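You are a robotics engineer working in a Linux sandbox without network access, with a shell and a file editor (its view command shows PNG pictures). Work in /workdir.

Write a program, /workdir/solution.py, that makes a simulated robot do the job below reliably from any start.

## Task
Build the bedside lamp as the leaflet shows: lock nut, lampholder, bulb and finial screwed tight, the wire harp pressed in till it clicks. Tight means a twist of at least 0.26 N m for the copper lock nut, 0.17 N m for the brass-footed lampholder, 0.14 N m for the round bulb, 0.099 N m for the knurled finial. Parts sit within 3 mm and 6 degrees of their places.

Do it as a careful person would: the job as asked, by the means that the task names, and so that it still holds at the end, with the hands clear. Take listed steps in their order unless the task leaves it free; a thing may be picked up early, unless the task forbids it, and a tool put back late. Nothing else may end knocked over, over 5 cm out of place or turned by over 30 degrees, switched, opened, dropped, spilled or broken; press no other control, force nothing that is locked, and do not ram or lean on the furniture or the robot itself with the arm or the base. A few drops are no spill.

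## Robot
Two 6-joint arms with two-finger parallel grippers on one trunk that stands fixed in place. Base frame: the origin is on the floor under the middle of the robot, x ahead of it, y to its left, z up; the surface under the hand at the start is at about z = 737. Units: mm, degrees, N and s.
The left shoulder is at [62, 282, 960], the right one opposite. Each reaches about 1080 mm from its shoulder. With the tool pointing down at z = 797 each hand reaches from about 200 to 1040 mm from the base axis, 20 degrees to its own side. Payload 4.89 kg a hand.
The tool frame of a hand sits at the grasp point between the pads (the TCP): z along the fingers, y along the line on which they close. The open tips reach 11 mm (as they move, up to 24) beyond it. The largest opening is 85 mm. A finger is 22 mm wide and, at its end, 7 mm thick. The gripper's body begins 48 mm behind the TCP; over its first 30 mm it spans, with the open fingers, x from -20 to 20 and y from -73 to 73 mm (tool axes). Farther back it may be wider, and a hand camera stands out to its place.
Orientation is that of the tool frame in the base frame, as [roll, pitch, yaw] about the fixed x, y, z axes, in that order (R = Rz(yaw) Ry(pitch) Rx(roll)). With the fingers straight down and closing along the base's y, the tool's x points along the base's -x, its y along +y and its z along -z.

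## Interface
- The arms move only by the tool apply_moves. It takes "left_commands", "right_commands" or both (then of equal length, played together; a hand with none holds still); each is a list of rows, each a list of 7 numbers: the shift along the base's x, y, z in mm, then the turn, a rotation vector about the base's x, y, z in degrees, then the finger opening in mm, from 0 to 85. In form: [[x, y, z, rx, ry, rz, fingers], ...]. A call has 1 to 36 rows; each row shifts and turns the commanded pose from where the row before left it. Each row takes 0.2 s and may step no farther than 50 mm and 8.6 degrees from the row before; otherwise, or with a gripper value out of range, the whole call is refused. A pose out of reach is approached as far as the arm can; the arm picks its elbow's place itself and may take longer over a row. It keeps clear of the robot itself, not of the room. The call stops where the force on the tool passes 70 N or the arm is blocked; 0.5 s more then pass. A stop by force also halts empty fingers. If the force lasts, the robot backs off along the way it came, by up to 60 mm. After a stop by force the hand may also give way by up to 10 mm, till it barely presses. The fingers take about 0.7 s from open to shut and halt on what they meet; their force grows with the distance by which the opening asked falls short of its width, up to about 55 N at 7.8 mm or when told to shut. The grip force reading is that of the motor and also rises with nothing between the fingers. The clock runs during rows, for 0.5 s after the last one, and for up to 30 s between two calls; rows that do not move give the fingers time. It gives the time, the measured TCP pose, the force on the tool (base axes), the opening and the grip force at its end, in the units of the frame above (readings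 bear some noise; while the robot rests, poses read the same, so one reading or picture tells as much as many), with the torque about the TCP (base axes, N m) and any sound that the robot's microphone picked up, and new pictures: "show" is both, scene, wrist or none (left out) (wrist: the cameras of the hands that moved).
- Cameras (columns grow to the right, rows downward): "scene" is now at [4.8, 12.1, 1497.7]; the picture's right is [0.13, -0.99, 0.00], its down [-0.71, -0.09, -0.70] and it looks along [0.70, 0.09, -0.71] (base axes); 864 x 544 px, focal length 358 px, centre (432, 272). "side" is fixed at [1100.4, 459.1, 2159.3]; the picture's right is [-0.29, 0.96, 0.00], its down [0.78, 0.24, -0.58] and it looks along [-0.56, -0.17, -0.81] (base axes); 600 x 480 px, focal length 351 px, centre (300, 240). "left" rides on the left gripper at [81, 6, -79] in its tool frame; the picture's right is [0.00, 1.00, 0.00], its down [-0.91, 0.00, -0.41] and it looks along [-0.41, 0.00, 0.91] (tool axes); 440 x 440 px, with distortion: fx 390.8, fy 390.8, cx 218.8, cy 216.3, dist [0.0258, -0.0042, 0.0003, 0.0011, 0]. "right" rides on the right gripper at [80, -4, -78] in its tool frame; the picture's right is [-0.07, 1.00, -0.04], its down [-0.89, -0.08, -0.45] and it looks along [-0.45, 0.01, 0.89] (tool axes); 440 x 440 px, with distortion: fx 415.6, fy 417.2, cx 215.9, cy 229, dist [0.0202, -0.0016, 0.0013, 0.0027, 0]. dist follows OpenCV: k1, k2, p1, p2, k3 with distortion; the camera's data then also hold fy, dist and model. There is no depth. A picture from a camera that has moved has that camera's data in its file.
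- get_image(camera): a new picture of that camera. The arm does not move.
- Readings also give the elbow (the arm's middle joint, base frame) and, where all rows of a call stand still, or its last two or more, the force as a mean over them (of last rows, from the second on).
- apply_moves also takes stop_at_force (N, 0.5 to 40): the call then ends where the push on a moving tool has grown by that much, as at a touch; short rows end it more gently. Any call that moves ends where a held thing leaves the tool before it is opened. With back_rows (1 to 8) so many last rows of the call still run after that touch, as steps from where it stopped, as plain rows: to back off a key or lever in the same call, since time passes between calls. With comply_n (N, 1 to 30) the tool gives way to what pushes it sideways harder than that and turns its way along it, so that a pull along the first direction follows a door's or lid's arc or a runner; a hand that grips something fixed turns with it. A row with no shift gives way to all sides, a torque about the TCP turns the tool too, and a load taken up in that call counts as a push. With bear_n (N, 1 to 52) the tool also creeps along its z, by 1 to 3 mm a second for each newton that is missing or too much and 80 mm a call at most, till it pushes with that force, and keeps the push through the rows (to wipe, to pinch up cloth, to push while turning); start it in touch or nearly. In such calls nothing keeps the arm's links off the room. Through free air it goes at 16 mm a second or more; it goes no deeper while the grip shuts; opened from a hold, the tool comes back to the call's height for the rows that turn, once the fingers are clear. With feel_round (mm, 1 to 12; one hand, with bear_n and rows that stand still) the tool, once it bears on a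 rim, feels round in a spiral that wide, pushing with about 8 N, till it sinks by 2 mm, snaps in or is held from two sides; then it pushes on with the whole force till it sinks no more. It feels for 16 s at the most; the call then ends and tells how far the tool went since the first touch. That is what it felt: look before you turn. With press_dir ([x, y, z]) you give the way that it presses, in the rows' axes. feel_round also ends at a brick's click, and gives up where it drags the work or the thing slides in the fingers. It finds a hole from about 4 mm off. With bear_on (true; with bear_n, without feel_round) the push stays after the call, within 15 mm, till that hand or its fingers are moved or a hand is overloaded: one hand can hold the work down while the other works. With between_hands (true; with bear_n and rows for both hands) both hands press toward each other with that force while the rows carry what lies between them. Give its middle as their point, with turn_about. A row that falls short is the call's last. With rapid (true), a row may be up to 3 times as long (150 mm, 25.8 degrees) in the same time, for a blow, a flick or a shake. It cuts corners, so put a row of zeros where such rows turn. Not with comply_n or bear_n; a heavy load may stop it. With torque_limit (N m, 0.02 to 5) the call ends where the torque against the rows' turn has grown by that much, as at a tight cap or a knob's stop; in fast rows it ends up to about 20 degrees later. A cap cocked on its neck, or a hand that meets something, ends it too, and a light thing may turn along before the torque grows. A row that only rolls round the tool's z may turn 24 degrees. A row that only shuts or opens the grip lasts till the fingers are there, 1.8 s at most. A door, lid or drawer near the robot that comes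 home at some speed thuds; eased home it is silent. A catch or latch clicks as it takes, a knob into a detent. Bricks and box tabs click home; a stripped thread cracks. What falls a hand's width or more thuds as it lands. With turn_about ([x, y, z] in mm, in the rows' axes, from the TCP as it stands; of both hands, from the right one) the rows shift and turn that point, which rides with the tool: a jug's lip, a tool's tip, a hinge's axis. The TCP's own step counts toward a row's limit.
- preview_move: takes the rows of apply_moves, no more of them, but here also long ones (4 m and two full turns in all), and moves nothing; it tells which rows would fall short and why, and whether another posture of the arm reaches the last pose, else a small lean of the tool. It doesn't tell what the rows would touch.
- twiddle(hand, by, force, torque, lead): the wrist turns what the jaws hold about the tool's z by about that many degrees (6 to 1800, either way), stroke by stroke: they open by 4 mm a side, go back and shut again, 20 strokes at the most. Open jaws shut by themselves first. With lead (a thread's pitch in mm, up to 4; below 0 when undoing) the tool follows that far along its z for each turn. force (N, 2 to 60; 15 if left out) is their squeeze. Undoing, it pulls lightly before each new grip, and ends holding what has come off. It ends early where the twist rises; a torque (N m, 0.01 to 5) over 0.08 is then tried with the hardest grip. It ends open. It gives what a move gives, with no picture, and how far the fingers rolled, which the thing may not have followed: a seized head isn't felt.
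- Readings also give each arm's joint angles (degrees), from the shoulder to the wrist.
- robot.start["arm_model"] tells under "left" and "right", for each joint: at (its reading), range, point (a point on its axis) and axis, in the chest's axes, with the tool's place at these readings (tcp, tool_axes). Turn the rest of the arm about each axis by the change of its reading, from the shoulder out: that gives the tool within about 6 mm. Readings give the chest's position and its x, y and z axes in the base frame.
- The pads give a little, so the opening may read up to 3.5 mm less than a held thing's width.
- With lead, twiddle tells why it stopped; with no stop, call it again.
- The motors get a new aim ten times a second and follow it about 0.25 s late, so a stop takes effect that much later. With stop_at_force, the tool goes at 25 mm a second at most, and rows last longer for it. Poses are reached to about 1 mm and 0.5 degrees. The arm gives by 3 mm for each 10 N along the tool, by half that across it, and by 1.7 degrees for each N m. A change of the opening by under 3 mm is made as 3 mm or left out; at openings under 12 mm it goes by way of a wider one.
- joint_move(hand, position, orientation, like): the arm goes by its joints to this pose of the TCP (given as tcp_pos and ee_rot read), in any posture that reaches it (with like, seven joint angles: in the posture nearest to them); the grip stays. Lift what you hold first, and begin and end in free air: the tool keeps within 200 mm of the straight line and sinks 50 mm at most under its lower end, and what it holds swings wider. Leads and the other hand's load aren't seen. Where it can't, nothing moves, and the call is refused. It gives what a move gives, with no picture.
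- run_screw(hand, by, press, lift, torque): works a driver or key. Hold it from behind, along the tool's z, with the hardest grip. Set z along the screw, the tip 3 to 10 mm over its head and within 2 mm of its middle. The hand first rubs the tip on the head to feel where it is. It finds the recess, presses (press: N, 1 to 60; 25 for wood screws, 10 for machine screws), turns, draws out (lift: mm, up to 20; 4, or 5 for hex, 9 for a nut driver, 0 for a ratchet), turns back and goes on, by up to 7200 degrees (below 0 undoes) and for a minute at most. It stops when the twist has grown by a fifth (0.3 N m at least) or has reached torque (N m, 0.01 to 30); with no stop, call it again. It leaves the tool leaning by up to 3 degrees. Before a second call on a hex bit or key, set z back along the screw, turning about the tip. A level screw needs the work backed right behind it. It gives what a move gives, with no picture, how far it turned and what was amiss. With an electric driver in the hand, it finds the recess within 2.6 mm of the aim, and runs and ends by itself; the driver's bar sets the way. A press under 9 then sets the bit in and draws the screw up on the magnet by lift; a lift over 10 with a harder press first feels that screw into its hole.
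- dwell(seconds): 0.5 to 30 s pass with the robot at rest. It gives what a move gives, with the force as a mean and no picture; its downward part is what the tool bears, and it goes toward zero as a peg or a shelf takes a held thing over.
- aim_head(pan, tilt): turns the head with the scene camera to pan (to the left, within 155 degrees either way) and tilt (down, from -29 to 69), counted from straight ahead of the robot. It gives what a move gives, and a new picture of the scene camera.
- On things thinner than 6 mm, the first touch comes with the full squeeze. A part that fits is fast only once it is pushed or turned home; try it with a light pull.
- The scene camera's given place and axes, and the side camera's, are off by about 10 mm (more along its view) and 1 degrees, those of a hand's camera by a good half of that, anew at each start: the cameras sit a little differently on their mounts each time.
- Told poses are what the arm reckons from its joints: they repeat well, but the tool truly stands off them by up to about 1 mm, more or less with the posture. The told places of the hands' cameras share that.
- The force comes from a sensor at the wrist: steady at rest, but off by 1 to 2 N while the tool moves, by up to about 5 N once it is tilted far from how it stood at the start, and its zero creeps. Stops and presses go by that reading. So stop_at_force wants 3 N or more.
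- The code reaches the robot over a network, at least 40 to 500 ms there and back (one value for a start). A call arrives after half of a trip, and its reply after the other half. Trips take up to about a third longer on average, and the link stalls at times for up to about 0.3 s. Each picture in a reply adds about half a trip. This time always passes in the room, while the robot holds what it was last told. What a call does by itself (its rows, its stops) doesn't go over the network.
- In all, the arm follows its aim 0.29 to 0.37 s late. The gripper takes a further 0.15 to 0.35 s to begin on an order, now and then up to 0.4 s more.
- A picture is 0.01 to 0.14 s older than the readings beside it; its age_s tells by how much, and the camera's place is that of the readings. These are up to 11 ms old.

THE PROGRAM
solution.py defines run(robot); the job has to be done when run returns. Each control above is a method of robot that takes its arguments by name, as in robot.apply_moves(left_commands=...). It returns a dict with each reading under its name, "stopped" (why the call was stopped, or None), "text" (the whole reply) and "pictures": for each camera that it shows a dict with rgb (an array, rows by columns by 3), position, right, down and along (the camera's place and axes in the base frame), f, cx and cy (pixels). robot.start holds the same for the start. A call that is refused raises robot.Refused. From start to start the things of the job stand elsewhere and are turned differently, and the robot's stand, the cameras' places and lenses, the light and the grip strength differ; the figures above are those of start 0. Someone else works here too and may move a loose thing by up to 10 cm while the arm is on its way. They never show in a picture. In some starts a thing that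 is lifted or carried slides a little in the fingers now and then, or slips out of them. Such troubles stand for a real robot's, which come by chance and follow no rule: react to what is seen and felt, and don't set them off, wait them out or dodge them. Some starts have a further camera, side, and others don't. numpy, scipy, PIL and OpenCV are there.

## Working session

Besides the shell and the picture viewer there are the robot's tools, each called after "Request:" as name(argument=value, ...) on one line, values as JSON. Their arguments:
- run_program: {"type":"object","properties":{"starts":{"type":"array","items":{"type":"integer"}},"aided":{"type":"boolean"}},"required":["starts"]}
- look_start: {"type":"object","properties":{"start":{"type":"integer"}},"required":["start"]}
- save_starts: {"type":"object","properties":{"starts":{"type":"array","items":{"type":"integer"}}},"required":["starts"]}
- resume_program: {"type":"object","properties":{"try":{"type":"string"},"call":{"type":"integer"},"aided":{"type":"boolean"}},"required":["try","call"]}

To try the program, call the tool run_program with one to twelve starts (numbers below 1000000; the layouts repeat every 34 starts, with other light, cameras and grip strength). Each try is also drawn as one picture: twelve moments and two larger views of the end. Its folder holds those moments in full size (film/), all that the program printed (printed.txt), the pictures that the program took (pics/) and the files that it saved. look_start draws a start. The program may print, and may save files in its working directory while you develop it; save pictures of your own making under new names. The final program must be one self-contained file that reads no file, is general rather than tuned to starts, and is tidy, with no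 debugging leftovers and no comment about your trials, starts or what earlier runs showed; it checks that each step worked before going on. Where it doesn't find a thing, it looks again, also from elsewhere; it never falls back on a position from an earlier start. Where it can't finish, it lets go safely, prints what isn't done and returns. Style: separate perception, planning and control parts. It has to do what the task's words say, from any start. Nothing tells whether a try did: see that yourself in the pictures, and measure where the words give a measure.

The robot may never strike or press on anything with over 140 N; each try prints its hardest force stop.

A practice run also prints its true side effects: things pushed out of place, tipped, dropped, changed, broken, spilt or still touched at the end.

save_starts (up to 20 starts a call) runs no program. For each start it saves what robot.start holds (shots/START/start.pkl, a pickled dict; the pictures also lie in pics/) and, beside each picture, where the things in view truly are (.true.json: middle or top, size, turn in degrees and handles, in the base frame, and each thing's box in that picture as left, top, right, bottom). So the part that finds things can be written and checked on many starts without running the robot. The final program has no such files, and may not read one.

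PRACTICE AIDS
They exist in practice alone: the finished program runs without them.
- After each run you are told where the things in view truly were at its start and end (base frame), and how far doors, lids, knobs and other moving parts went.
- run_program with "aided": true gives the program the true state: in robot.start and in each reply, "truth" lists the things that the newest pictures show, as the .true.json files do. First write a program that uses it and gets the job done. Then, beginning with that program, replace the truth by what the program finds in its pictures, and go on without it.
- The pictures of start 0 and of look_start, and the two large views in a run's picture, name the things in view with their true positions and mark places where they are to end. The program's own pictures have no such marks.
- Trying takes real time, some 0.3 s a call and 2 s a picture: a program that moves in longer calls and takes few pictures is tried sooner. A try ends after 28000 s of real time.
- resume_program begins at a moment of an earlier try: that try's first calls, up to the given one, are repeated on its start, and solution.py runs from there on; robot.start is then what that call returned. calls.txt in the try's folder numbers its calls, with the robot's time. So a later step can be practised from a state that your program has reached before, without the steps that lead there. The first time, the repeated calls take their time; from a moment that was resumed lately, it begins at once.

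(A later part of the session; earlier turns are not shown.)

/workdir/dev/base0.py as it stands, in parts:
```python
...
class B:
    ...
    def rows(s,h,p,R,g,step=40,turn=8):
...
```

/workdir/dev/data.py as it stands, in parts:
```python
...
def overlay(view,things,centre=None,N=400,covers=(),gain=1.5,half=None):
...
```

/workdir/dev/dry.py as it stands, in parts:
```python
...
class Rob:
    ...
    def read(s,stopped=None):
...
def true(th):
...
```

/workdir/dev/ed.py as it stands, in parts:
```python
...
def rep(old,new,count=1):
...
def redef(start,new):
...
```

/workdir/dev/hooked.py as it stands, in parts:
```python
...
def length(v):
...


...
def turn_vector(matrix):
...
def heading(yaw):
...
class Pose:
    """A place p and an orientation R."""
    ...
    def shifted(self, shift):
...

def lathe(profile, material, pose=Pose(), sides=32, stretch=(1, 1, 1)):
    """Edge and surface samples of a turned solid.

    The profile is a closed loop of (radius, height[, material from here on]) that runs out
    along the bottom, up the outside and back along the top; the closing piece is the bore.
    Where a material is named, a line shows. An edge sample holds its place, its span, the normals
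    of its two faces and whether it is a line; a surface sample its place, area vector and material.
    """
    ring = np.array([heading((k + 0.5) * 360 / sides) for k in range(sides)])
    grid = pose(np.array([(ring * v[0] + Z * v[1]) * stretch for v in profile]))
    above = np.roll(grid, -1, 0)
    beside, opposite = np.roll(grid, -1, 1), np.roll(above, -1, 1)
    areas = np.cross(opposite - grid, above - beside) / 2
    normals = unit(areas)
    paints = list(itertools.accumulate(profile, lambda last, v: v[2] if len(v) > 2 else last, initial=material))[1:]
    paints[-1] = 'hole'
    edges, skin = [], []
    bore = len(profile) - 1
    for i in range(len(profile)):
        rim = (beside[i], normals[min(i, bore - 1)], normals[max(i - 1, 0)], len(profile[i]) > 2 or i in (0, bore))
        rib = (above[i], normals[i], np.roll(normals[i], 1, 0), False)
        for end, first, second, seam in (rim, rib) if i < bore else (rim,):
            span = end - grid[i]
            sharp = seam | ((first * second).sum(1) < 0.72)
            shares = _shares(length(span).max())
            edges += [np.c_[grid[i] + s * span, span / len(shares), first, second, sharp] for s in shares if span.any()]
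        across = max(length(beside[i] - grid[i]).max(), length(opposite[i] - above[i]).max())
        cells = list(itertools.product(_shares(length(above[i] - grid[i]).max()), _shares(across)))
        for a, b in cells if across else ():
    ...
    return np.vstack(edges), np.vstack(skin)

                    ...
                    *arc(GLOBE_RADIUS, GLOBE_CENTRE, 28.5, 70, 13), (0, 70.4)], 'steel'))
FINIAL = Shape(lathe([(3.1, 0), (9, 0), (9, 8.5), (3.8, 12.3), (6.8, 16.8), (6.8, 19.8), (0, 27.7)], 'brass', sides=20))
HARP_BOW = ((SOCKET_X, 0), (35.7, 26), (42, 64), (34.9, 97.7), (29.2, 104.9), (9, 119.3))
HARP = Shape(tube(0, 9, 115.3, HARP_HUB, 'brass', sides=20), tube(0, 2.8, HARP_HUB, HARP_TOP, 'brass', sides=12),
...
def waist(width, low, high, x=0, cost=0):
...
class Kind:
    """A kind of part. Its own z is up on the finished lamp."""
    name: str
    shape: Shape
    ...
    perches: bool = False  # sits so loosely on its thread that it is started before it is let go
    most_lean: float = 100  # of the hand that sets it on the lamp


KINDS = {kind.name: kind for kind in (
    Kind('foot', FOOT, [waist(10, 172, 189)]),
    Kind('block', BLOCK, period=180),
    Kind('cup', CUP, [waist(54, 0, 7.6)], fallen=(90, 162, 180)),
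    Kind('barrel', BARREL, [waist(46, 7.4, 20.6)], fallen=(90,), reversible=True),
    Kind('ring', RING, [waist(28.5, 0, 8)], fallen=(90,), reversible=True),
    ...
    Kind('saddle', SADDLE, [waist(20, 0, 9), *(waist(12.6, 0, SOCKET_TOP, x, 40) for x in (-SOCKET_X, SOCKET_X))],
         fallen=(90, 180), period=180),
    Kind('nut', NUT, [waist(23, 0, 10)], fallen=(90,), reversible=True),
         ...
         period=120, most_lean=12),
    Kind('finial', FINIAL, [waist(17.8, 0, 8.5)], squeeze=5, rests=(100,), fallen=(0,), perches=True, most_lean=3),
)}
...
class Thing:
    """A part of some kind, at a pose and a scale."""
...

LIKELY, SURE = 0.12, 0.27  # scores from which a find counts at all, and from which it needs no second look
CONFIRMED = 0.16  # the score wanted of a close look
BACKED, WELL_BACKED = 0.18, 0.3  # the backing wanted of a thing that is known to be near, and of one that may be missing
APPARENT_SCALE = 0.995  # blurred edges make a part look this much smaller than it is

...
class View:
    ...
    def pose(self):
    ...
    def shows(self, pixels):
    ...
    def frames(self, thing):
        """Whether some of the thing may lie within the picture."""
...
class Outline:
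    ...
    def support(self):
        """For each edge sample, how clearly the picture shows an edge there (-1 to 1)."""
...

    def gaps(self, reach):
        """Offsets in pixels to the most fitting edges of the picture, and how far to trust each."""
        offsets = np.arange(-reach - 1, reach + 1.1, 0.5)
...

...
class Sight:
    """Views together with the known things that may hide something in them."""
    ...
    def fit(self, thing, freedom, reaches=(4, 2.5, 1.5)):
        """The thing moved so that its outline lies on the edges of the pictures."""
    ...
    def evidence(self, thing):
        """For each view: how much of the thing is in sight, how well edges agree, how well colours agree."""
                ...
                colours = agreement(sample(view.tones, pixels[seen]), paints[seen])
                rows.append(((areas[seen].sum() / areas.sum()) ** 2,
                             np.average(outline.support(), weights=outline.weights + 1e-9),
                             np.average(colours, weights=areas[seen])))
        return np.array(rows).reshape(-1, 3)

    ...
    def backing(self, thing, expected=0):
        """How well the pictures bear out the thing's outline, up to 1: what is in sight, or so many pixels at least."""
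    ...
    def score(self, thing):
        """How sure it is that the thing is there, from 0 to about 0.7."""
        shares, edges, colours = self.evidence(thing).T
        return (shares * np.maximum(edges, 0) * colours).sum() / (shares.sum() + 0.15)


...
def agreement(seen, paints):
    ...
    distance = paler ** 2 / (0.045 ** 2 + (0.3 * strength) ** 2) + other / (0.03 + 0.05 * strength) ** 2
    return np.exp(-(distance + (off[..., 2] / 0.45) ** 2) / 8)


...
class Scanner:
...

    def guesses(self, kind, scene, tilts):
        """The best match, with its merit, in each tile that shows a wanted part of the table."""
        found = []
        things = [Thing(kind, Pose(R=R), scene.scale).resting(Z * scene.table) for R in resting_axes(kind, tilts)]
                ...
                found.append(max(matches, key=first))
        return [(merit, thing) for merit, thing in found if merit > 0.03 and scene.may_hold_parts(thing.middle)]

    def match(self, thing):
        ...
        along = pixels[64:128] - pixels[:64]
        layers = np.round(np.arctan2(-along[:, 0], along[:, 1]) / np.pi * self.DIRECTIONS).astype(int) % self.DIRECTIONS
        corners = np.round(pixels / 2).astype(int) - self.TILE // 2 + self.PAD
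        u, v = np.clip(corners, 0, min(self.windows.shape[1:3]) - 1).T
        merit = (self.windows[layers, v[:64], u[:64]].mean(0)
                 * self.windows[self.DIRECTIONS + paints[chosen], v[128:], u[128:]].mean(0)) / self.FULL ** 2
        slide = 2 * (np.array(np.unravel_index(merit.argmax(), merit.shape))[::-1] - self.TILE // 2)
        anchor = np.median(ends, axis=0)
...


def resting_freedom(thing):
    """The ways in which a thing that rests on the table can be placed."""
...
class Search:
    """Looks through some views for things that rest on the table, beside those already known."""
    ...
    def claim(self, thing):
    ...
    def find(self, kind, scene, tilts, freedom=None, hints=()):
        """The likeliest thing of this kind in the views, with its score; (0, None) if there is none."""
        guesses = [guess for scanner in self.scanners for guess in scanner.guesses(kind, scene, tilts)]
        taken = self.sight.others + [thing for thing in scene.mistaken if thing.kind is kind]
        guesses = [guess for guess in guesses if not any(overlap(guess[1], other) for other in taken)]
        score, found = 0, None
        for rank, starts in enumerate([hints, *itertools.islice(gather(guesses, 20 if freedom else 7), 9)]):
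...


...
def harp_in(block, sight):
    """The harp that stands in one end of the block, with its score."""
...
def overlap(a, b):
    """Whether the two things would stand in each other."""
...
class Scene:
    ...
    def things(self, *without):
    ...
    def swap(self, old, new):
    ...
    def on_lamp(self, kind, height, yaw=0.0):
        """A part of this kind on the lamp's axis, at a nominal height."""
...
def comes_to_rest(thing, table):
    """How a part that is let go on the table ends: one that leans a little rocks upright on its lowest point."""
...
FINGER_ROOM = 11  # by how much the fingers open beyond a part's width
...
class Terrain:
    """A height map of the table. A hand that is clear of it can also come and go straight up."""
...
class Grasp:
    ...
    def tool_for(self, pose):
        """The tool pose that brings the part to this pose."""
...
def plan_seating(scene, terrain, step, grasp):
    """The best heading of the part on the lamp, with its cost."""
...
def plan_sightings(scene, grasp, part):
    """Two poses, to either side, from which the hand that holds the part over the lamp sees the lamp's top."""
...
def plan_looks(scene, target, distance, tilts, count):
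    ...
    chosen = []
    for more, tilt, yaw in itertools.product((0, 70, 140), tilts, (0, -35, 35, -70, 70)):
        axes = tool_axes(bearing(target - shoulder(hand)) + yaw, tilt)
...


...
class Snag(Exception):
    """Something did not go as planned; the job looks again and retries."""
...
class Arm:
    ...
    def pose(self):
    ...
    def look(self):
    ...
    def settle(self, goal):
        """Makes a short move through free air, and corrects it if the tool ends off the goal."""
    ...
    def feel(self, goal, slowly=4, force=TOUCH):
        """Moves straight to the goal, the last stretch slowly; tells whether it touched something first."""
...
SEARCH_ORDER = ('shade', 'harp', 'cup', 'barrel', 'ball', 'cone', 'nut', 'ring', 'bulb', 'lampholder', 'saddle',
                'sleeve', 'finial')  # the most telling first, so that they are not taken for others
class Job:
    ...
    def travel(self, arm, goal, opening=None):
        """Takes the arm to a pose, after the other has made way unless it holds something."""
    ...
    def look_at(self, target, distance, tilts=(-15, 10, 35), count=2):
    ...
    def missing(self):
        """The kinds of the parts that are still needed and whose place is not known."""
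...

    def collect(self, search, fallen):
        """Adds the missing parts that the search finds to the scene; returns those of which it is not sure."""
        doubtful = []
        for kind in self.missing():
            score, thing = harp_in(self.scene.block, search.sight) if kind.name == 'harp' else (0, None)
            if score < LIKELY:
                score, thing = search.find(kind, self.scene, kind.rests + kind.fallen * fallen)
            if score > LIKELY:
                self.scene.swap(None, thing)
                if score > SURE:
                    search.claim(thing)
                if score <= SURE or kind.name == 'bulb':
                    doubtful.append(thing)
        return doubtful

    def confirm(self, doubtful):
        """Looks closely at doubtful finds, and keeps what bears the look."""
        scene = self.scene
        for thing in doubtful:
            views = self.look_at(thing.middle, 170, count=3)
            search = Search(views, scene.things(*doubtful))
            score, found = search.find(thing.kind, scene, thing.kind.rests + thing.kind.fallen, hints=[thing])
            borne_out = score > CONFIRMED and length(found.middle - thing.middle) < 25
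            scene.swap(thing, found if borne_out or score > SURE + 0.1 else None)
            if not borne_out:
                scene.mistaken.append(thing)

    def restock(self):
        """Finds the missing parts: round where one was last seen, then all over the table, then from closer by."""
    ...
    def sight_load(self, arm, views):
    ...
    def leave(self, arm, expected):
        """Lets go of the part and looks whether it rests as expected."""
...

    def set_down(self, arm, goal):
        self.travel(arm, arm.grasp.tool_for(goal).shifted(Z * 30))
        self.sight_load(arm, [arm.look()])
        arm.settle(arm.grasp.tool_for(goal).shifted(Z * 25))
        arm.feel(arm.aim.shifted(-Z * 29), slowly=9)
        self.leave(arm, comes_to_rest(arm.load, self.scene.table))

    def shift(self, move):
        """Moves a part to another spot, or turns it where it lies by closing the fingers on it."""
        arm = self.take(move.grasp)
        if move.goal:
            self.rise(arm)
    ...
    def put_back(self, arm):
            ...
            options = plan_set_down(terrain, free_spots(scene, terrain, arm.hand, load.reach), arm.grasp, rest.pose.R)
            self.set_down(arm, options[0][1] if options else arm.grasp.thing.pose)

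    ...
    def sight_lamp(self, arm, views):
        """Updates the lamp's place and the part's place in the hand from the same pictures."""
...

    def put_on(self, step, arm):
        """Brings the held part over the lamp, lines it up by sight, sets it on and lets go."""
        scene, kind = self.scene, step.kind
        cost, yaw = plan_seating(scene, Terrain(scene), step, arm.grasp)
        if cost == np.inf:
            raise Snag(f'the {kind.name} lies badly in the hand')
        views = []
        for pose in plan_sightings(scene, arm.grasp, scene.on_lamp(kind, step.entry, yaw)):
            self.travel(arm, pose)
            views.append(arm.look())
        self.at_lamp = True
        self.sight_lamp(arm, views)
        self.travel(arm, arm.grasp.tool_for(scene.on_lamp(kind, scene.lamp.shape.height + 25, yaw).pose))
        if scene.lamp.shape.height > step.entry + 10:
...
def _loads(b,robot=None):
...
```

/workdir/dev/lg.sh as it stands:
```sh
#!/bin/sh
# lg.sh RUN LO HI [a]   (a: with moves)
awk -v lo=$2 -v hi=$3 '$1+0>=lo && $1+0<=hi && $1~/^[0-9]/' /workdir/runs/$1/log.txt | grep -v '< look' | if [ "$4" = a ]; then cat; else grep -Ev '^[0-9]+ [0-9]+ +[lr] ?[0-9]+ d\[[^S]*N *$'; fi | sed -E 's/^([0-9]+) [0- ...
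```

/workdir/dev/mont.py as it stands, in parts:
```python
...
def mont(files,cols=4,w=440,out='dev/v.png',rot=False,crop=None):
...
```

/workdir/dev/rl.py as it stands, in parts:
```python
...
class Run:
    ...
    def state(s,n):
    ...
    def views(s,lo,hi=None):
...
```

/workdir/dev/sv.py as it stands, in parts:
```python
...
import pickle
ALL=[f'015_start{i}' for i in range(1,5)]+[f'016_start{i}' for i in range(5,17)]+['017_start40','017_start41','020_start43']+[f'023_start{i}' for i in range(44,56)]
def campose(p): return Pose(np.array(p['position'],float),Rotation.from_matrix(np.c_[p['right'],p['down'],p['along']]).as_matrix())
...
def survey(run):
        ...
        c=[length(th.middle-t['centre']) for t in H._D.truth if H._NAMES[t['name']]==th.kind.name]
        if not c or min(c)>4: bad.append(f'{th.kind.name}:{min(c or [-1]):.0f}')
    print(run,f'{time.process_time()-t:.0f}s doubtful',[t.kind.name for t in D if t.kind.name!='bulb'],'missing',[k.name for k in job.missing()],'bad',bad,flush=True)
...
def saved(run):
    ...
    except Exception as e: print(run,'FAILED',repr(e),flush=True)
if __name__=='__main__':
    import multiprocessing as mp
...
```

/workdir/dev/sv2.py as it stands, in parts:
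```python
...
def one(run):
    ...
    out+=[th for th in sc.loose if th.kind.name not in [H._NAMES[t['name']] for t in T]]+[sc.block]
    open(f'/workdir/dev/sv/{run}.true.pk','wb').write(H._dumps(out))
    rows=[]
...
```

View /workdir/dev/v.png

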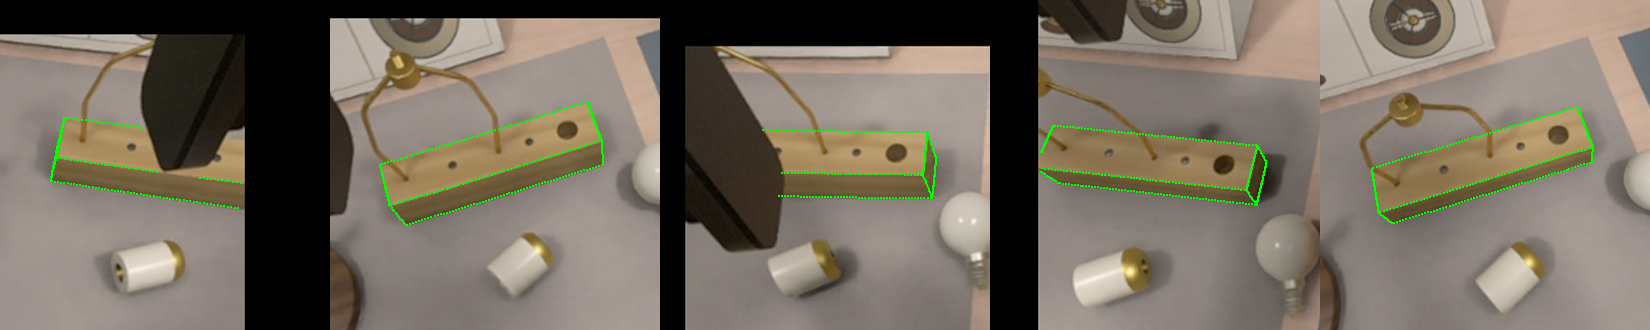

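```bash
cd /workdir && cat > /tmp/e.py <<'E'
import sys; sys.path.insert(0,'/workdir/dev')
from ed import *
rep("""    def gaps(self, reach):
""","""    def weakest_support(self):
        \"\"\"The support in the direction in which it is least, so that one straight line in the picture earns none.\"\"\"
        weights = self.weights * (COMPASS @ self.normals.T) ** 2 + 1e-9
        return (weights @ self.support() / weights.sum(1)).min()

    def gaps(self, reach):
""")
rep("""APPARENT_SCALE = 0.995""","""COMPASS = np.array([heading(yaw)[:2] for yaw in range(0, 180, 15)])
APPARENT_SCALE = 0.995""")
rep("""                rows.append(((areas[seen].sum() / areas.sum()) ** 2,
                             np.average(outline.support(), weights=outline.weights + 1e-9),
""","""                rows.append(((areas[seen].sum() / areas.sum()) ** 2, outline.weakest_support(),
""")
rep("""        layers = np.round(np.arctan2(-along[:, 0], along[:, 1]) / np.pi * self.DIRECTIONS).astype(int) % self.DIRECTIONS
""","""        angles = np.arctan2(-along[:, 0], along[:, 1])
        layers = np.round(angles / np.pi * self.DIRECTIONS).astype(int) % self.DIRECTIONS
        lengthwise = np.cos(2 * angles - np.angle(np.exp(2j * angles).sum()))
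        lengthwise = lengthwise > np.clip(0, *np.percentile(lengthwise, [15, 85]))
""")
rep("""        merit = (self.windows[layers, v[:64], u[:64]].mean(0)
                 * self.windows[self.DIRECTIONS + paints[chosen], v[128:], u[128:]].mean(0)) / self.FULL ** 2
""","""        lines = self.windows[layers, v[:64], u[:64]]
        colours = self.windows[self.DIRECTIONS + paints[chosen], v[128:], u[128:]]
        merit = np.minimum(lines[lengthwise].mean(0), lines[~lengthwise].mean(0)) * colours.mean(0) / self.FULL ** 2
""")
rep("(off[..., 2] / 0.45) ** 2) / 8)","(off[..., 2] / 0.45) ** 2) / 16)")
E
python3 /tmp/e.py; cat > dev/sv3.py <<'E'
"""true vs false evidence"""
from sv import *
def ev(S,th):
    e=S.evidence(th); w=e[:,0].sum()+.15
    return (e[:,0]@np.maximum(e[:,1],0)/w, e[:,0]@e[:,2]/(w-.1499))
def one(run):
    sc,cams,V=saved(run);T=H._loads(open(f'/workdir/dev/sv/{run}.true.pk','rb').read());rows=[]
    if '49' in run: T[-1]=sc.block=Run(run).state(300).scene.block
    for th in T: rows.append((run,th.kind.name,'true',*ev(Sight(V,[o for o in T if o is not th]),th),''))
    if run not in SUB: return rows
    search=Search(V,T+[sc.leaflet])
    for n in SEARCH_ORDER:
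        k=KINDS[n]
        if n in('shade','harp'): continue
        s,f=search.find(k,sc,k.rests+k.fallen)
        if f: rows.append((run,n,'false',*ev(search.sight,f),f'{f.middle[:2].round()} t{f.tilt:.0f}'))
        for o in T:
            if o.kind is not k and .6<o.reach/k.shape.reach<1.6 and k.rests==(0,) and not k.period:
                S=Sight(V[::2],[x for x in T if x is not o]);g=Thing(k,Pose(np.r_[o.handle[:2],sc.table]),sc.scale);g=S.fit(g,resting_freedom(g),(5,2.5,1.5))
                rows.append((run,n,'confused',*ev(S,g),o.kind.name))
    return rows
SUB=['023_start49','023_start55','017_start41','016_start7','016_start8','023_start48','015_start2','023_start53']
if __name__=='__main__':
    import multiprocessing as mp
    with mp.Pool(2) as p: rows=sum(p.map(one,ALL,1),[])
    pickle.dump(rows,open('/tmp/rows3.pk','wb'))
    for n in KINDS:
        f=lambda r:f'{r[3]:.2f}*{r[4]:.2f}={r[3]*r[4]:.2f} {r[0][9:]}{r[5]}'
        g=lambda c,k:sorted([r for r in rows if r[1]==n and r[2]==c],key=lambda r:k*r[3]*r[4])
        print(f'{n:10s} T',' | '.join(map(f,g('true',1)[:2])),'  F',' | '.join(map(f,g('false',-1)[:2])),'  C',' | '.join(map(f,g('confused',-1)[:2])))
E
time dev/py dev/sv3.py
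```

```text
foot       T 0.76*0.68=0.52 45 | 0.72*0.75=0.53 15   F    C 
block      T 0.73*0.60=0.43 49 | 0.65*0.86=0.56 48   F    C 
cup        T 0.74*0.79=0.59 48 | 0.88*0.70=0.62 47   F 0.14*0.58=0.08 49[1001. -347.] t90 | 0.10*0.79=0.08 8[647. 319.] t90   C 0.40*0.77=0.31 7barrel | 0.37*0.81=0.30 2barrel
barrel     T 0.59*0.83=0.49 16 | 0.62*0.87=0.55 50   F 0.30*0.69=0.21 2[1014. -376.] t90 | 0.13*0.89=0.12 48[585. 442.] t90   C 0.38*0.53=0.20 55bulb | 0.35*0.56=0.20 53bulb
ring       T 0.66*0.82=0.54 45 | 0.89*0.63=0.56 9   F 0.14*0.75=0.10 53[598. 399.] t89 | 0.12*0.77=0.09 8[649. 359.] t90   C 0.45*0.45=0.20 49nut | 0.39*0.47=0.18 7cone
ball       T 0.46*0.61=0.28 53 | 0.52*0.76=0.39 2   F 0.23*0.45=0.10 53[ 638. -207.] t80 | 0.18*0.45=0.08 7[752. -97.] t70   C 0.16*0.45=0.07 55bulb | 0.15*0.44=0.07 41bulb
cone       T 0.75*0.40=0.30 49 | 0.70*0.64=0.45 4   F 0.15*0.56=0.09 53[ 636. -194.] t180 | 0.12*0.60=0.07 8[1005. -246.] t118   C 0.43*0.44=0.19 7barrel | 0.30*0.48=0.15 55barrel
sleeve     T 0.33*0.88=0.29 15 | 0.39*0.82=0.32 49   F 0.39*0.79=0.31 55[1061.  580.] t90 | 0.28*0.64=0.18 7[758. 513.] t90   C 0.34*0.06=0.02 48ring | 0.36*0.04=0.01 8nut
saddle     T 0.14*0.67=0.10 41 | 0.13*0.90=0.12 2   F 0.09*0.58=0.05 2[1015. -372.] t90 | 0.05*0.91=0.04 8[714. 104.] t0   C 
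nut        T 0.65*0.67=0.44 50 | 0.70*0.80=0.56 16   F 0.16*0.85=0.14 53[ 646. -320.] t90 | 0.15*0.85=0.13 8[ 638. -374.] t90   C 0.50*0.43=0.21 8sleeve | 0.42*0.44=0.19 48sleeve
lampholder T 0.37*0.85=0.31 45 | 0.43*0.86=0.37 11   F 0.27*0.71=0.19 2[1011. -373.] t90 | 0.13*0.95=0.13 55[1029.  516.] t90   C 
bulb       T 0.30*0.90=0.27 40 | 0.33*0.85=0.28 6   F 0.33*0.92=0.30 8[799.  -9.] t70 | 0.23*0.82=0.19 53[ 631. -210.] t70   C 
harp       T 0.49*0.73=0.36 45 | 0.45*0.84=0.38 50   F    C 
shade      T 0.65*0.80=0.51 47 | 0.63*0.85=0.54 6   F    C 
finial     T 0.07*0.88=0.06 8 | 0.06*0.92=0.06 53   F 0.15*0.52=0.08 55[1062.  574.] t100 | 0.06*0.84=0.05 48[567. 456.] t0   C 
real	3m40.681s
user	7m2.186s
sys	0m0.375s
```

```bash
cd /workdir; cat > /tmp/a.py <<'E'
from sv import *
ims=[]
for run,lo,hi in (('023_start44',39,52),('023_start46',39,52),('023_start53',39,60),('023_start55',51,56)):
    R=Run(run);job=R.state(100);th=[t for t in job.scene.loose if t.kind.name=='finial'][0];W=sorted([v for v in R.views(lo,hi) if v.frames(th)],key=lambda v:length(v.pose.p-th.middle))[:2]
    print(Sight(W).evidence(th)[:,1],Sight(W).backing(th),[length(v.pose.p-th.middle) for v in W])
    ims+=[overlay(W[0],[],th.middle,N=330,half=18),overlay(W[0],[th],N=330,half=18),overlay(W[1],[th],N=330,half=18)]
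mont(ims[:15],6,300)
E
dev/py /tmp/a.py
```

```text
[0.3  0.25] 0.381374047875301 [np.float64(227.7567493382433), np.float64(228.03031504788166)]
[0.21 0.14] 0.3004759719320544 [np.float64(250.18683332773136), np.float64(250.61332486460918)]
[0.28 0.36] 0.4076540762715366 [np.float64(237.68807086819498), np.float64(238.28428010370982)]
[0.4  0.42] 0.46349112079313565 [np.float64(239.36898087564103), np.float64(239.7141674579173)]
```

View /workdir/dev/v.png

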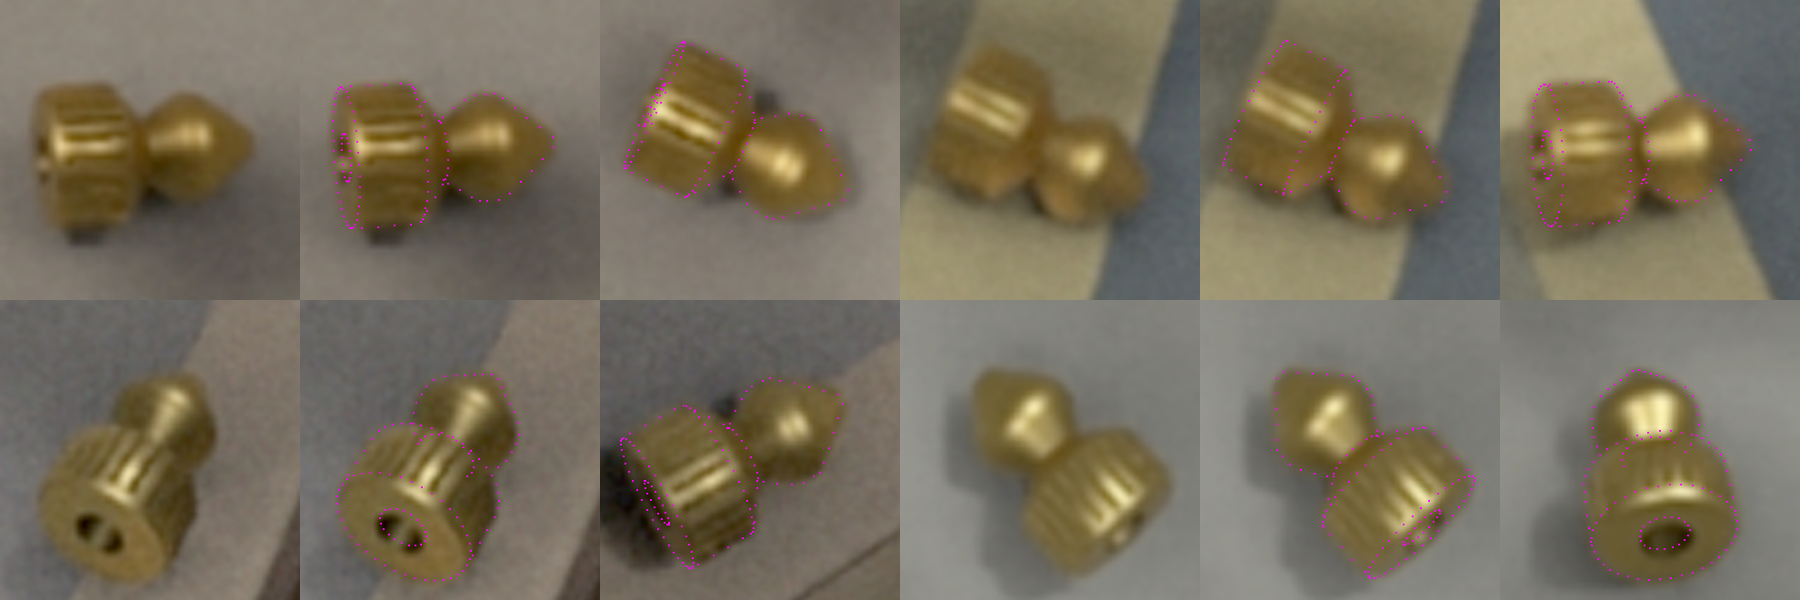

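```bash
cd /workdir; grep -h -E "track saddle" runs/023_start{44,46,53,55}/log.txt runs/020_start41/log.txt | awk '{printf "%s:%s/%s ",$1,$7,$9}'; echo; grep -h "find saddle" runs/020_start41/log.txt | cut -c1-100; cat > /tmp/a.py <<'E'
from sv import *
ims=[]
for run,lo,hi,tr in (('023_start55',620,660,'023_start55'),('020_start41',39,400,'017_start41'),('023_start44',39,300,'023_start44')):
    R=Run(run);job=R.state(hi);T=H._loads(open(f'/workdir/dev/sv/{tr}.true.pk','rb').read());th=[t for t in T if t.kind.name=='saddle'][0]
    L=sorted([l for l in R.looks if lo<=l['n']<=hi and not l['held'] and any(t['name']=='harp saddle' and length(th.middle-t['centre'])<4 for t in l['truth'])],key=lambda l:length(l['tool'].p-th.middle))[:2]
    W=[R.views(l['n'])[0] for l in L];t2=[Sight([w]).fit(th,resting_freedom(th)) for w in W]
    print([(Sight([w]).evidence(t)[:,1],Sight([w]).backing(t),length(w.pose.p-th.middle)) for w,t in zip(W,t2)])
    ims+=[overlay(W[0],[],th.middle,N=440,half=46),overlay(W[0],t2[:1],N=440,half=46),overlay(W[1],[],th.middle,N=440,half=46),overlay(W[1],t2[1:],N=440,half=46)]
mont(ims[:15],4,440)
E
dev/py /tmp/a.py
```

```text
233:0.57/0.64 240:0.60/0.40 238:0.59/0.72 246:0.50/0.46 162:0.49/0.81 359:0.48/0.77 440:0.49/0.65 449:0.55/0.52 259:0.12/0.20 269:0.12/0.21 383:0.11/0.21 393:0.14/0.24 425:0.16/0.93 497:0.12/0.20 507:0.12/0.21 645:0.58/0.72 653:0.61/0.33 
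38 62 < find saddle 0.17 saddle mid[751.4 615.4 757] tilt0.0 dir93 ERR[-185.6 790.4 -0] Ttilt0 Tyaw1
52 123 < find saddle 0.10 saddle mid[738.7 580.9 759.2] tilt89.8 dir3 ERR[-198.3 755.9 2.2] Ttilt0 T
[(array([0.45]), np.float64(0.5601409166895955), np.float64(161.07675553504805)), (array([0.5]), np.float64(0.5565891859912592), np.float64(206.54410978073545))]
[(array([0.4]), np.float64(0.46912479171832827), np.float64(235.75197814713678)), (array([0.14]), np.float64(0.21839538575510226), np.float64(306.05968168456684))]
[(array([0.48]), np.float64(0.5458453478215392), np.float64(150.0753085520182)), (array([0.4]), np.float64(0.4552271591887493), np.float64(200.46574446467707))]
```

View /workdir/dev/v.png

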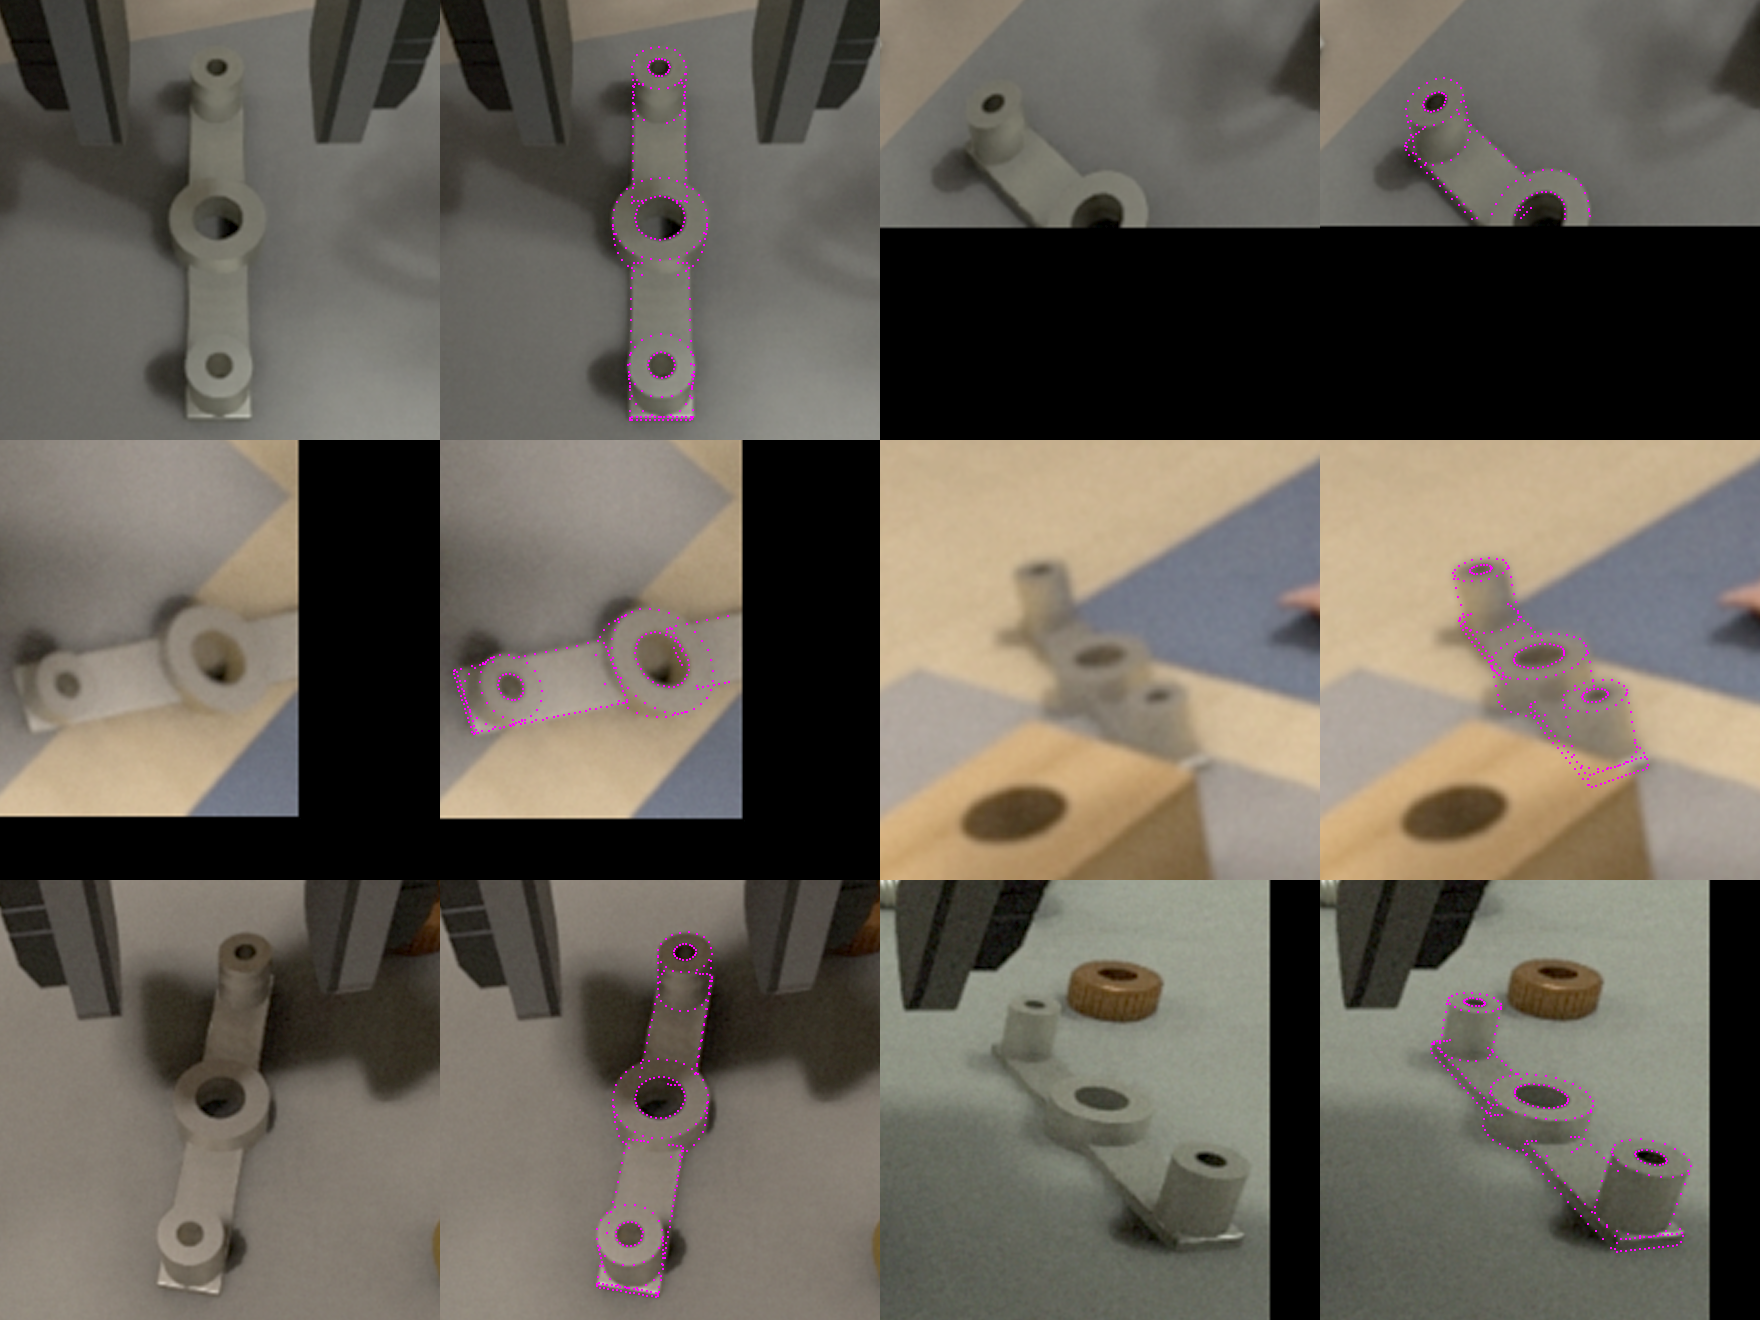

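```bash
cd /workdir && cat > /tmp/e.py <<'E'
import sys; sys.path.insert(0,'/workdir/dev')
from ed import *
rep("def lathe(profile, material, pose=Pose(), sides=32, stretch=(1, 1, 1)):","def lathe(profile, material, pose=Pose(), sides=32, stretch=(1, 1, 1), rounded=False):")
rep("""            sharp = seam | ((first * second).sum(1) < 0.72)
""","""            sharp = (seam | ((first * second).sum(1) < 0.72)) & (i == 0 or not rounded)
""")
rep("""    Where a material is named, a line shows. An edge sample holds its place, its span, the normals
    of its two faces and whether it is a line; a surface sample its place, area vector and material.
""","""    A line shows where a material is named, and at corners that aren't rounded. An edge sample holds its
    place, its span, the normals of its two faces and whether it is a line; a surface sample its place,
    area vector and material.
""")
rep("""(6.8, 19.8), (0, 27.7)], 'brass', sides=20))""","""(6.8, 19.8), (0, 27.7)], 'brass',
                     sides=20, rounded=True))""")
E
python3 /tmp/e.py; cat > /tmp/a.py <<'E'
from sv3 import *
import sv3
sv3.SUB[:]=[]
if __name__=='__main__':
    import multiprocessing as mp
    with mp.Pool(2) as p: rows=sum(p.map(one,ALL,1),[])
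    for n in KINDS:
        r=np.array([x[3]*(.25+.75*x[4]) for x in rows if x[1]==n]);print(n,np.percentile(r,[0,10,50,100]))
E
dev/py /tmp/a.py
```

```text
foot [0.57 0.58 0.64 0.73]
block [0.51 0.6  0.63 0.72]
cup [0.63 0.69 0.79 0.83]
barrel [0.51 0.6  0.71 0.82]
ring [0.57 0.68 0.77 0.86]
ball [0.33 0.53 0.62 0.72]
cone [0.41 0.56 0.63 0.77]
sleeve [0.3  0.39 0.47 0.66]
saddle [0.11 0.16 0.34 0.48]
nut [0.49 0.63 0.76 0.86]
lampholder [0.33 0.43 0.56 0.65]
bulb [0.28 0.34 0.46 0.66]
harp [0.39 0.44 0.51 0.55]
shade [0.55 0.59 0.63 0.72]
finial [0.3  0.34 0.4  0.55]
```

```bash
cd /workdir && cat > /tmp/e.py <<'E'
import sys; sys.path.insert(0,'/workdir/dev')
from ed import *
rep("LIKELY, SURE = 0.12, 0.27 ","LIKELY, SURE = 0.14, 0.42 ")
rep("CONFIRMED = 0.16 ","CONFIRMED = 0.26 ")
rep('''        """How sure it is that the thing is there, from 0 to about 0.7."""''','''        """How sure it is that the thing is there, from 0 to about 0.9."""''')
rep("""        return (shares * np.maximum(edges, 0) * colours).sum() / (shares.sum() + 0.15)
""","""        return shares @ (np.maximum(edges, 0) * (0.25 + 0.75 * colours)) / (shares.sum() + 0.15) / thing.kind.contrast
""")
rep("""    most_lean: float = 100  # of the hand that sets it on the lamp
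""","""    most_lean: float = 100  # of the hand that sets it on the lamp
    contrast: float = 1  # how well its edges stand out from the mat
""")
rep("""         fallen=(90, 180), period=180),""","""         fallen=(90, 180), period=180, contrast=0.55),""")
rep("""    Kind('finial', FINIAL, [waist(17.8, 0, 8.5)], squeeze=5, rests=(100,), fallen=(0,), perches=True, most_lean=3),""",
"""    Kind('finial', FINIAL, [waist(17.8, 0, 8.5)], squeeze=5, rests=(100,), fallen=(0,), perches=True, most_lean=3,
         contrast=0.8),""")
rep("""        taken = self.sight.others + [thing for thing in scene.mistaken if thing.kind is kind]
        guesses = [guess for guess in guesses if not any(overlap(guess[1], other) for other in taken)]
""","""        taken = {*self.sight.others, *scene.loose, *(thing for thing in scene.mistaken if thing.kind is kind)}

        def free(thing):
            return not any(overlap(thing, other) for other in taken)

        guesses = [guess for guess in guesses if free(guess[1])]
""")
redef("    def collect(self, search, fallen):",'''    def collect(self, search, fallen):
        """Adds the missing parts that the search finds to the scene, the sure ones first; returns the others."""
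        scene, doubtful = self.scene, []
        for least in (SURE, LIKELY):
            for kind in self.missing():
                score, thing = harp_in(scene.block, search.sight) if kind.name == 'harp' else (0, None)
                if score < LIKELY:
                    score, thing = search.find(kind, scene, kind.rests + kind.fallen * fallen)
                if score > least:
                    scene.swap(None, thing)
                    if score > SURE:
                        search.claim(thing)
                    if score <= SURE or (kind.rolls and thing.lying):
                        doubtful.append(thing)
        return doubtful
''')
redef("    def confirm(self, doubtful):",'''    def confirm(self, doubtful):
        """Looks closely at doubtful finds, and keeps what bears the look."""
        scene = self.scene
        for thing in doubtful:
            search = Search(self.look_at(thing.middle, 170, count=3), scene.things(*doubtful))
            scene.swap(thing, None)
            score, found = search.find(thing.kind, scene, thing.kind.rests + thing.kind.fallen, hints=[thing])
            borne_out = score > CONFIRMED and length(found.middle - thing.middle) < 25
            if borne_out or score > SURE + 0.1:
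                scene.swap(None, found)
            if not borne_out:
                scene.mistaken.append(thing)
''')
rep("""    def guesses(self, kind, scene, tilts):
        \"\"\"The best match, with its merit, in each tile that shows a wanted part of the table.\"\"\"
""","""    def guesses(self, kind, scene, tilts):
        \"\"\"The best match, with its merit, in each tile that shows a wanted part of the table.\"\"\"
""")
rep("if merit > 0.03 and scene","if merit > 0.02 and scene")
rep("itertools.product((0, 70, 140), tilts,","itertools.product((0, 30, 70, 140), tilts,")
E
python3 /tmp/e.py; sed -i 's/if not c or min(c)>4/if c and min(c)>4/' dev/sv.py; time timeout 570 dev/py dev/sv.py 023_start49 023_start48 023_start55 017_start41 016_start12 015_start2 016_start7 016_start8 023_start53 016_start14 020_start43 023_start47
```

```text
023_start48 51s doubtful ['cup'] missing [] bad []
023_start49 52s doubtful ['cone', 'sleeve'] missing [] bad []
023_start55 39s doubtful ['saddle', 'finial'] missing [] bad []
017_start41 48s doubtful ['harp', 'saddle', 'sleeve', 'finial'] missing [] bad []
016_start12 41s doubtful ['finial'] missing [] bad ['bulb:11']
015_start2 41s doubtful ['saddle'] missing [] bad []
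016_start7 44s doubtful ['saddle'] missing [] bad []
016_start8 57s doubtful ['sleeve', 'finial'] missing [] bad []
023_start53 38s doubtful ['ball', 'sleeve'] missing [] bad []
016_start14 39s doubtful [] missing [] bad []
020_start43 44s doubtful ['saddle', 'sleeve'] missing [] bad []
023_start47 47s doubtful ['saddle'] missing [] bad []
real	4m48.581s
user	9m3.689s
sys	0m0.687s
```

```bash
cd /workdir && cat > /tmp/e.py <<'E'
import sys; sys.path.insert(0,'/workdir/dev')
from ed import *
redef("    def set_down(self, arm, goal):",'''    def set_down(self, arm, goal):
        """Sets the part on the table, allowing for how it has moved in the fingers where the hand has room for that."""
        planned = arm.grasp.tool_for(goal)
        self.travel(arm, planned.shifted(Z * 30))
        self.sight_load(arm, [arm.look()])
        tool = arm.grasp.tool_for(goal)
        cramped = Terrain(self.scene).cost(arm.hand, tool.shifted(Z * 3), arm.grasp.width + FINGER_ROOM) == np.inf
        arm.settle((planned if cramped else tool).shifted(Z * 25))
        arm.feel(arm.aim.shifted(-Z * 29), slowly=9)
        self.leave(arm, comes_to_rest(arm.load, self.scene.table))
''')
rep("options[0][1] if options else arm.grasp.thing.pose)","options[0][1] if options else arm.grasp.tool @ arm.grasp.held.pose)")
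rep("""    def put_on(self, step, arm):
        \"\"\"Brings the held part over the lamp, lines it up by sight, sets it on and lets go.\"\"\"
        scene, kind = self.scene, step.kind
        cost, yaw = plan_seating(scene, Terrain(scene), step, arm.grasp)
        if cost == np.inf:
            raise Snag(f'the {kind.name} lies badly in the hand')
        views = []
        for pose in plan_sightings(scene, arm.grasp, scene.on_lamp(kind, step.entry, yaw)):
            self.travel(arm, pose)
            views.append(arm.look())
        self.at_lamp = True
        self.sight_lamp(arm, views)
""","""    def line_up(self, step, arm):
        \"\"\"Holds the part over the lamp and measures both; returns the heading for the part, and the views.\"\"\"
        scene = self.scene
        for _ in range(2):
            before, views = arm.grasp.held.pose, []
            cost, yaw = plan_seating(scene, Terrain(scene), step, arm.grasp)
            if cost == np.inf:
                break
            for pose in plan_sightings(scene, arm.grasp, scene.on_lamp(step.kind, step.entry, yaw)):
                self.travel(arm, pose)
                views.append(arm.look())
            self.at_lamp = True
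            self.sight_lamp(arm, views)
            change = before.inverse @ arm.grasp.held.pose
            if length(change.p) < 6 and length(turn_vector(change.R)) < 5:
                return yaw, views
        raise Snag(f'the {step.kind.name} lies badly in the hand')

    def put_on(self, step, arm):
        \"\"\"Brings the held part over the lamp, lines it up by sight, sets it on and lets go.\"\"\"
        scene, kind = self.scene, step.kind
        yaw, views = self.line_up(step, arm)
""")
E
python3 /tmp/e.py; grep -H "heard" runs/023_start*/log.txt | sed -E 's/runs\/023_start//; s/\/log.txt//; s/ d\[.*F\[/ F[/' | cut -c1-110; grep -H -E "take (left|right) harp|sight_load (harp|shade)|find_on_lamp.*(harp|shade)" runs/023_start*/log.txt | sed -E 's/runs\/023_start//; s/\/log.txt//' | cut -c1-150; cat dev/tw.sh; grep -H -E "tighten" runs/023_start*/log.txt | awk '{printf "%s %s %s; ",substr($1,15),$3,substr($5,1,4)}'
```

```text
44:602 1406  r 3 F[-1.7 -0.1 7.1] Tz-0.03 w16.8 64.9N heard: snap
46:581 1369  r 3 F[-2.9 1.1 1.8] Tz-0.20 w16.7 57.5N heard: snap
53:229 530  r22 F[-2 0.4 2.1] Tz-0.11 w0.0 30.9N STOP:row 14 (right held thing left the tool; the c heard: thu
55:976 2186  l 3 F[1.4 2.5 4.8] Tz-0.16 w16.9 78.4N heard: snap
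44:577 1346 > take right harp tool [909.2 -76.5 874.2] ax[25.2 26.9 -43.9] yaw-133.1 lean41 cost5 held[78.3 0 102.7]
44:589 1377 < sight_load harp mid[673.3 222.8 1089.3] tilt0.5 dir-153 ERR[0.3 -0.2 1.3] Ttilt1 Tyaw-153.0 (0.1s)
44:592 1387 < sight_load harp mid[685.4 175.3 981.6] tilt0.7 dir-153 ERR[0.4 0.3 0.6] Ttilt1 Tyaw-153.0 (0.0s)
44:606 1412 < find_on_lamp 0.70 over seat 0.3 harp mid[684.8 175 961.6] tilt0.3 dir26 ERR[-0.2 -0 0.6] Ttilt0 Tyaw-154.0 (0.0s)
44:618 1444 < sight_load shade mid[686.4 217.1 1094.5] tilt1.4 dir-4 ERR[-1.6 1.1 -0.5] Ttilt0 Tyaw-123.0 (0.1s)
44:621 1453 < sight_load shade mid[684.4 174.4 996.7] tilt0.7 dir-2 ERR[-1.6 0.4 -0.3] Ttilt1 Tyaw-123.0 (0.1s)
44:628 1468 < find_on_lamp 0.64 over seat -0.9 shade mid[683.7 175.1 976.8] tilt1.3 dir116 ERR[-2.3 0.1 -0.2] Ttilt0 Tyaw-123.0 (0.2s)
46:557 1309 > take right harp tool [911.1 -21.7 871] ax[24 27.9 -43.9] yaw-130.7 lean41 cost5 held[77.1 0 102.7]
46:569 1340 < sight_load harp mid[694.7 100.8 1083.3] tilt0.6 dir-160 ERR[0.7 0.8 1.3] Ttilt0 Tyaw-161.0 (0.1s)
46:572 1351 < sight_load harp mid[700.7 51.9 977.4] tilt0.5 dir-94 ERR[0.7 0.9 1.4] Ttilt0 Tyaw-95.0 (0.0s)
46:585 1375 < find_on_lamp 0.68 over seat 0.4 harp mid[701.3 51.8 957.1] tilt0.2 dir40 ERR[0.3 0.8 1.1] Ttilt0 Tyaw-140.0 (0.0s)
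46:597 1406 < sight_load shade mid[731.8 80.1 1088.6] tilt1.2 dir73 ERR[-0.2 1.1 -0.4] Ttilt0 Tyaw71.0 (0.1s)
46:601 1416 < sight_load shade mid[700.9 51.2 990.9] tilt0.4 dir71 ERR[-1.1 1.2 -0.1] Ttilt1 Tyaw69.0 (0.1s)
46:608 1431 < find_on_lamp 0.69 over seat -0.5 shade mid[699.8 52.7 972.5] tilt1.4 dir70 ERR[-1.2 1.7 -0.5] Ttilt0 Tyaw69.0 (0.2s)
49:601 1349 < sight_load shade mid[657.7 -163 810.8] tilt3.4 dir-23 ERR[6.7 -3 -1.2] Ttilt2 Tyaw95.0 (0.1s)
55:952 2129 > take left harp tool [887.4 65.9 883.7] ax[23.1 28.7 -43.9] yaw-128.9 lean41 cost6 held[79.1 0 103.1]
55:964 2160 < sight_load harp mid[694.1 230.9 1100.9] tilt0.4 dir160 ERR[0.1 -0.1 0.9] Ttilt0 Tyaw159.0 (0.1s)
55:967 2169 < sight_load harp mid[667.2 189.7 991.6] tilt0.4 dir160 ERR[0.2 -0.3 0.6] Ttilt0 Tyaw159.0 (0.0s)
55:980 2191 < find_on_lamp 0.70 over seat 0.2 harp mid[667.6 189.8 971.5] tilt0.4 dir128 ERR[-0.4 -0.2 0.5] Ttilt0 Tyaw128.0 (0.0s)
55:1005 2256 < sight_load shade mid[683.3 229.7 1105.6] tilt0.5 dir-21 ERR[-0.7 0.7 -0.4] Ttilt0 Tyaw98.0 (0.1s)
55:1008 2265 < sight_load shade mid[666.5 190.5 1005.8] tilt1.1 dir-23 ERR[-1.5 1.5 -0.2] Ttilt0 Tyaw97.0 (0.1s)
55:1015 2278 < find_on_lamp 0.78 over seat -0.6 shade mid[667.2 190.6 986.6] tilt0.4 dir-142 ERR[-0.8 0.6 -0.4] Ttilt0 Tyaw97.0 (0.1s)
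#!/bin/sh
# tw.sh RUN LO HI : twist curve
/workdir/dev/lg.sh $1 $2 $3 a | grep -E "^[0-9]+ [lr] ?[0-9]" | awk -v k=${4:-1} '{match($0,/d\[[^]]*\]/); d=substr($0,RSTART,RLENGTH); n=split(d,a," "); gsub(/\]/,"",a[n]); s+=a[n]; match($0,/Tz[-0-9.]*/); t=substr($0,RSTART+2,RLENGTH-2); if (NR%k==0) printf "%.0f:%d ", -s, t*100}'; echo
44/log.txt:320 > ; 44/log.txt:341 < 0.49; 44/log.txt:429 > ; 44/log.txt:448 < 0.37; 44/log.txt:555 > ; 44/log.txt:574 < 0.55; 44/log.txt:717 > ; 44/log.txt:730 < 0.26; 46/log.txt:328 > ; 46/log.txt:352 < 0.53; 46/log.txt:444 > ; 46/log.txt:459 < 0.49; 46/log.txt:538 > ; 46/log.txt:554 < 0.32; 46/log.txt:702 > ; 46/log.txt:721 < 0.26; 53/log.txt:527 > ; 53/log.txt:543 < 0.51; 53/log.txt:633 > ; 53/log.txt:647 < 0.59; 55/log.txt:731 > ; 55/log.txt:749 < 0.5; 55/log.txt:833 > ; 55/log.txt:848 < 0.37; 55/log.txt:930 > ; 55/log.txt:949 < 0.39; 55/log.txt:1120 > ; 55/log.txt:1131 < 0.26; 
```

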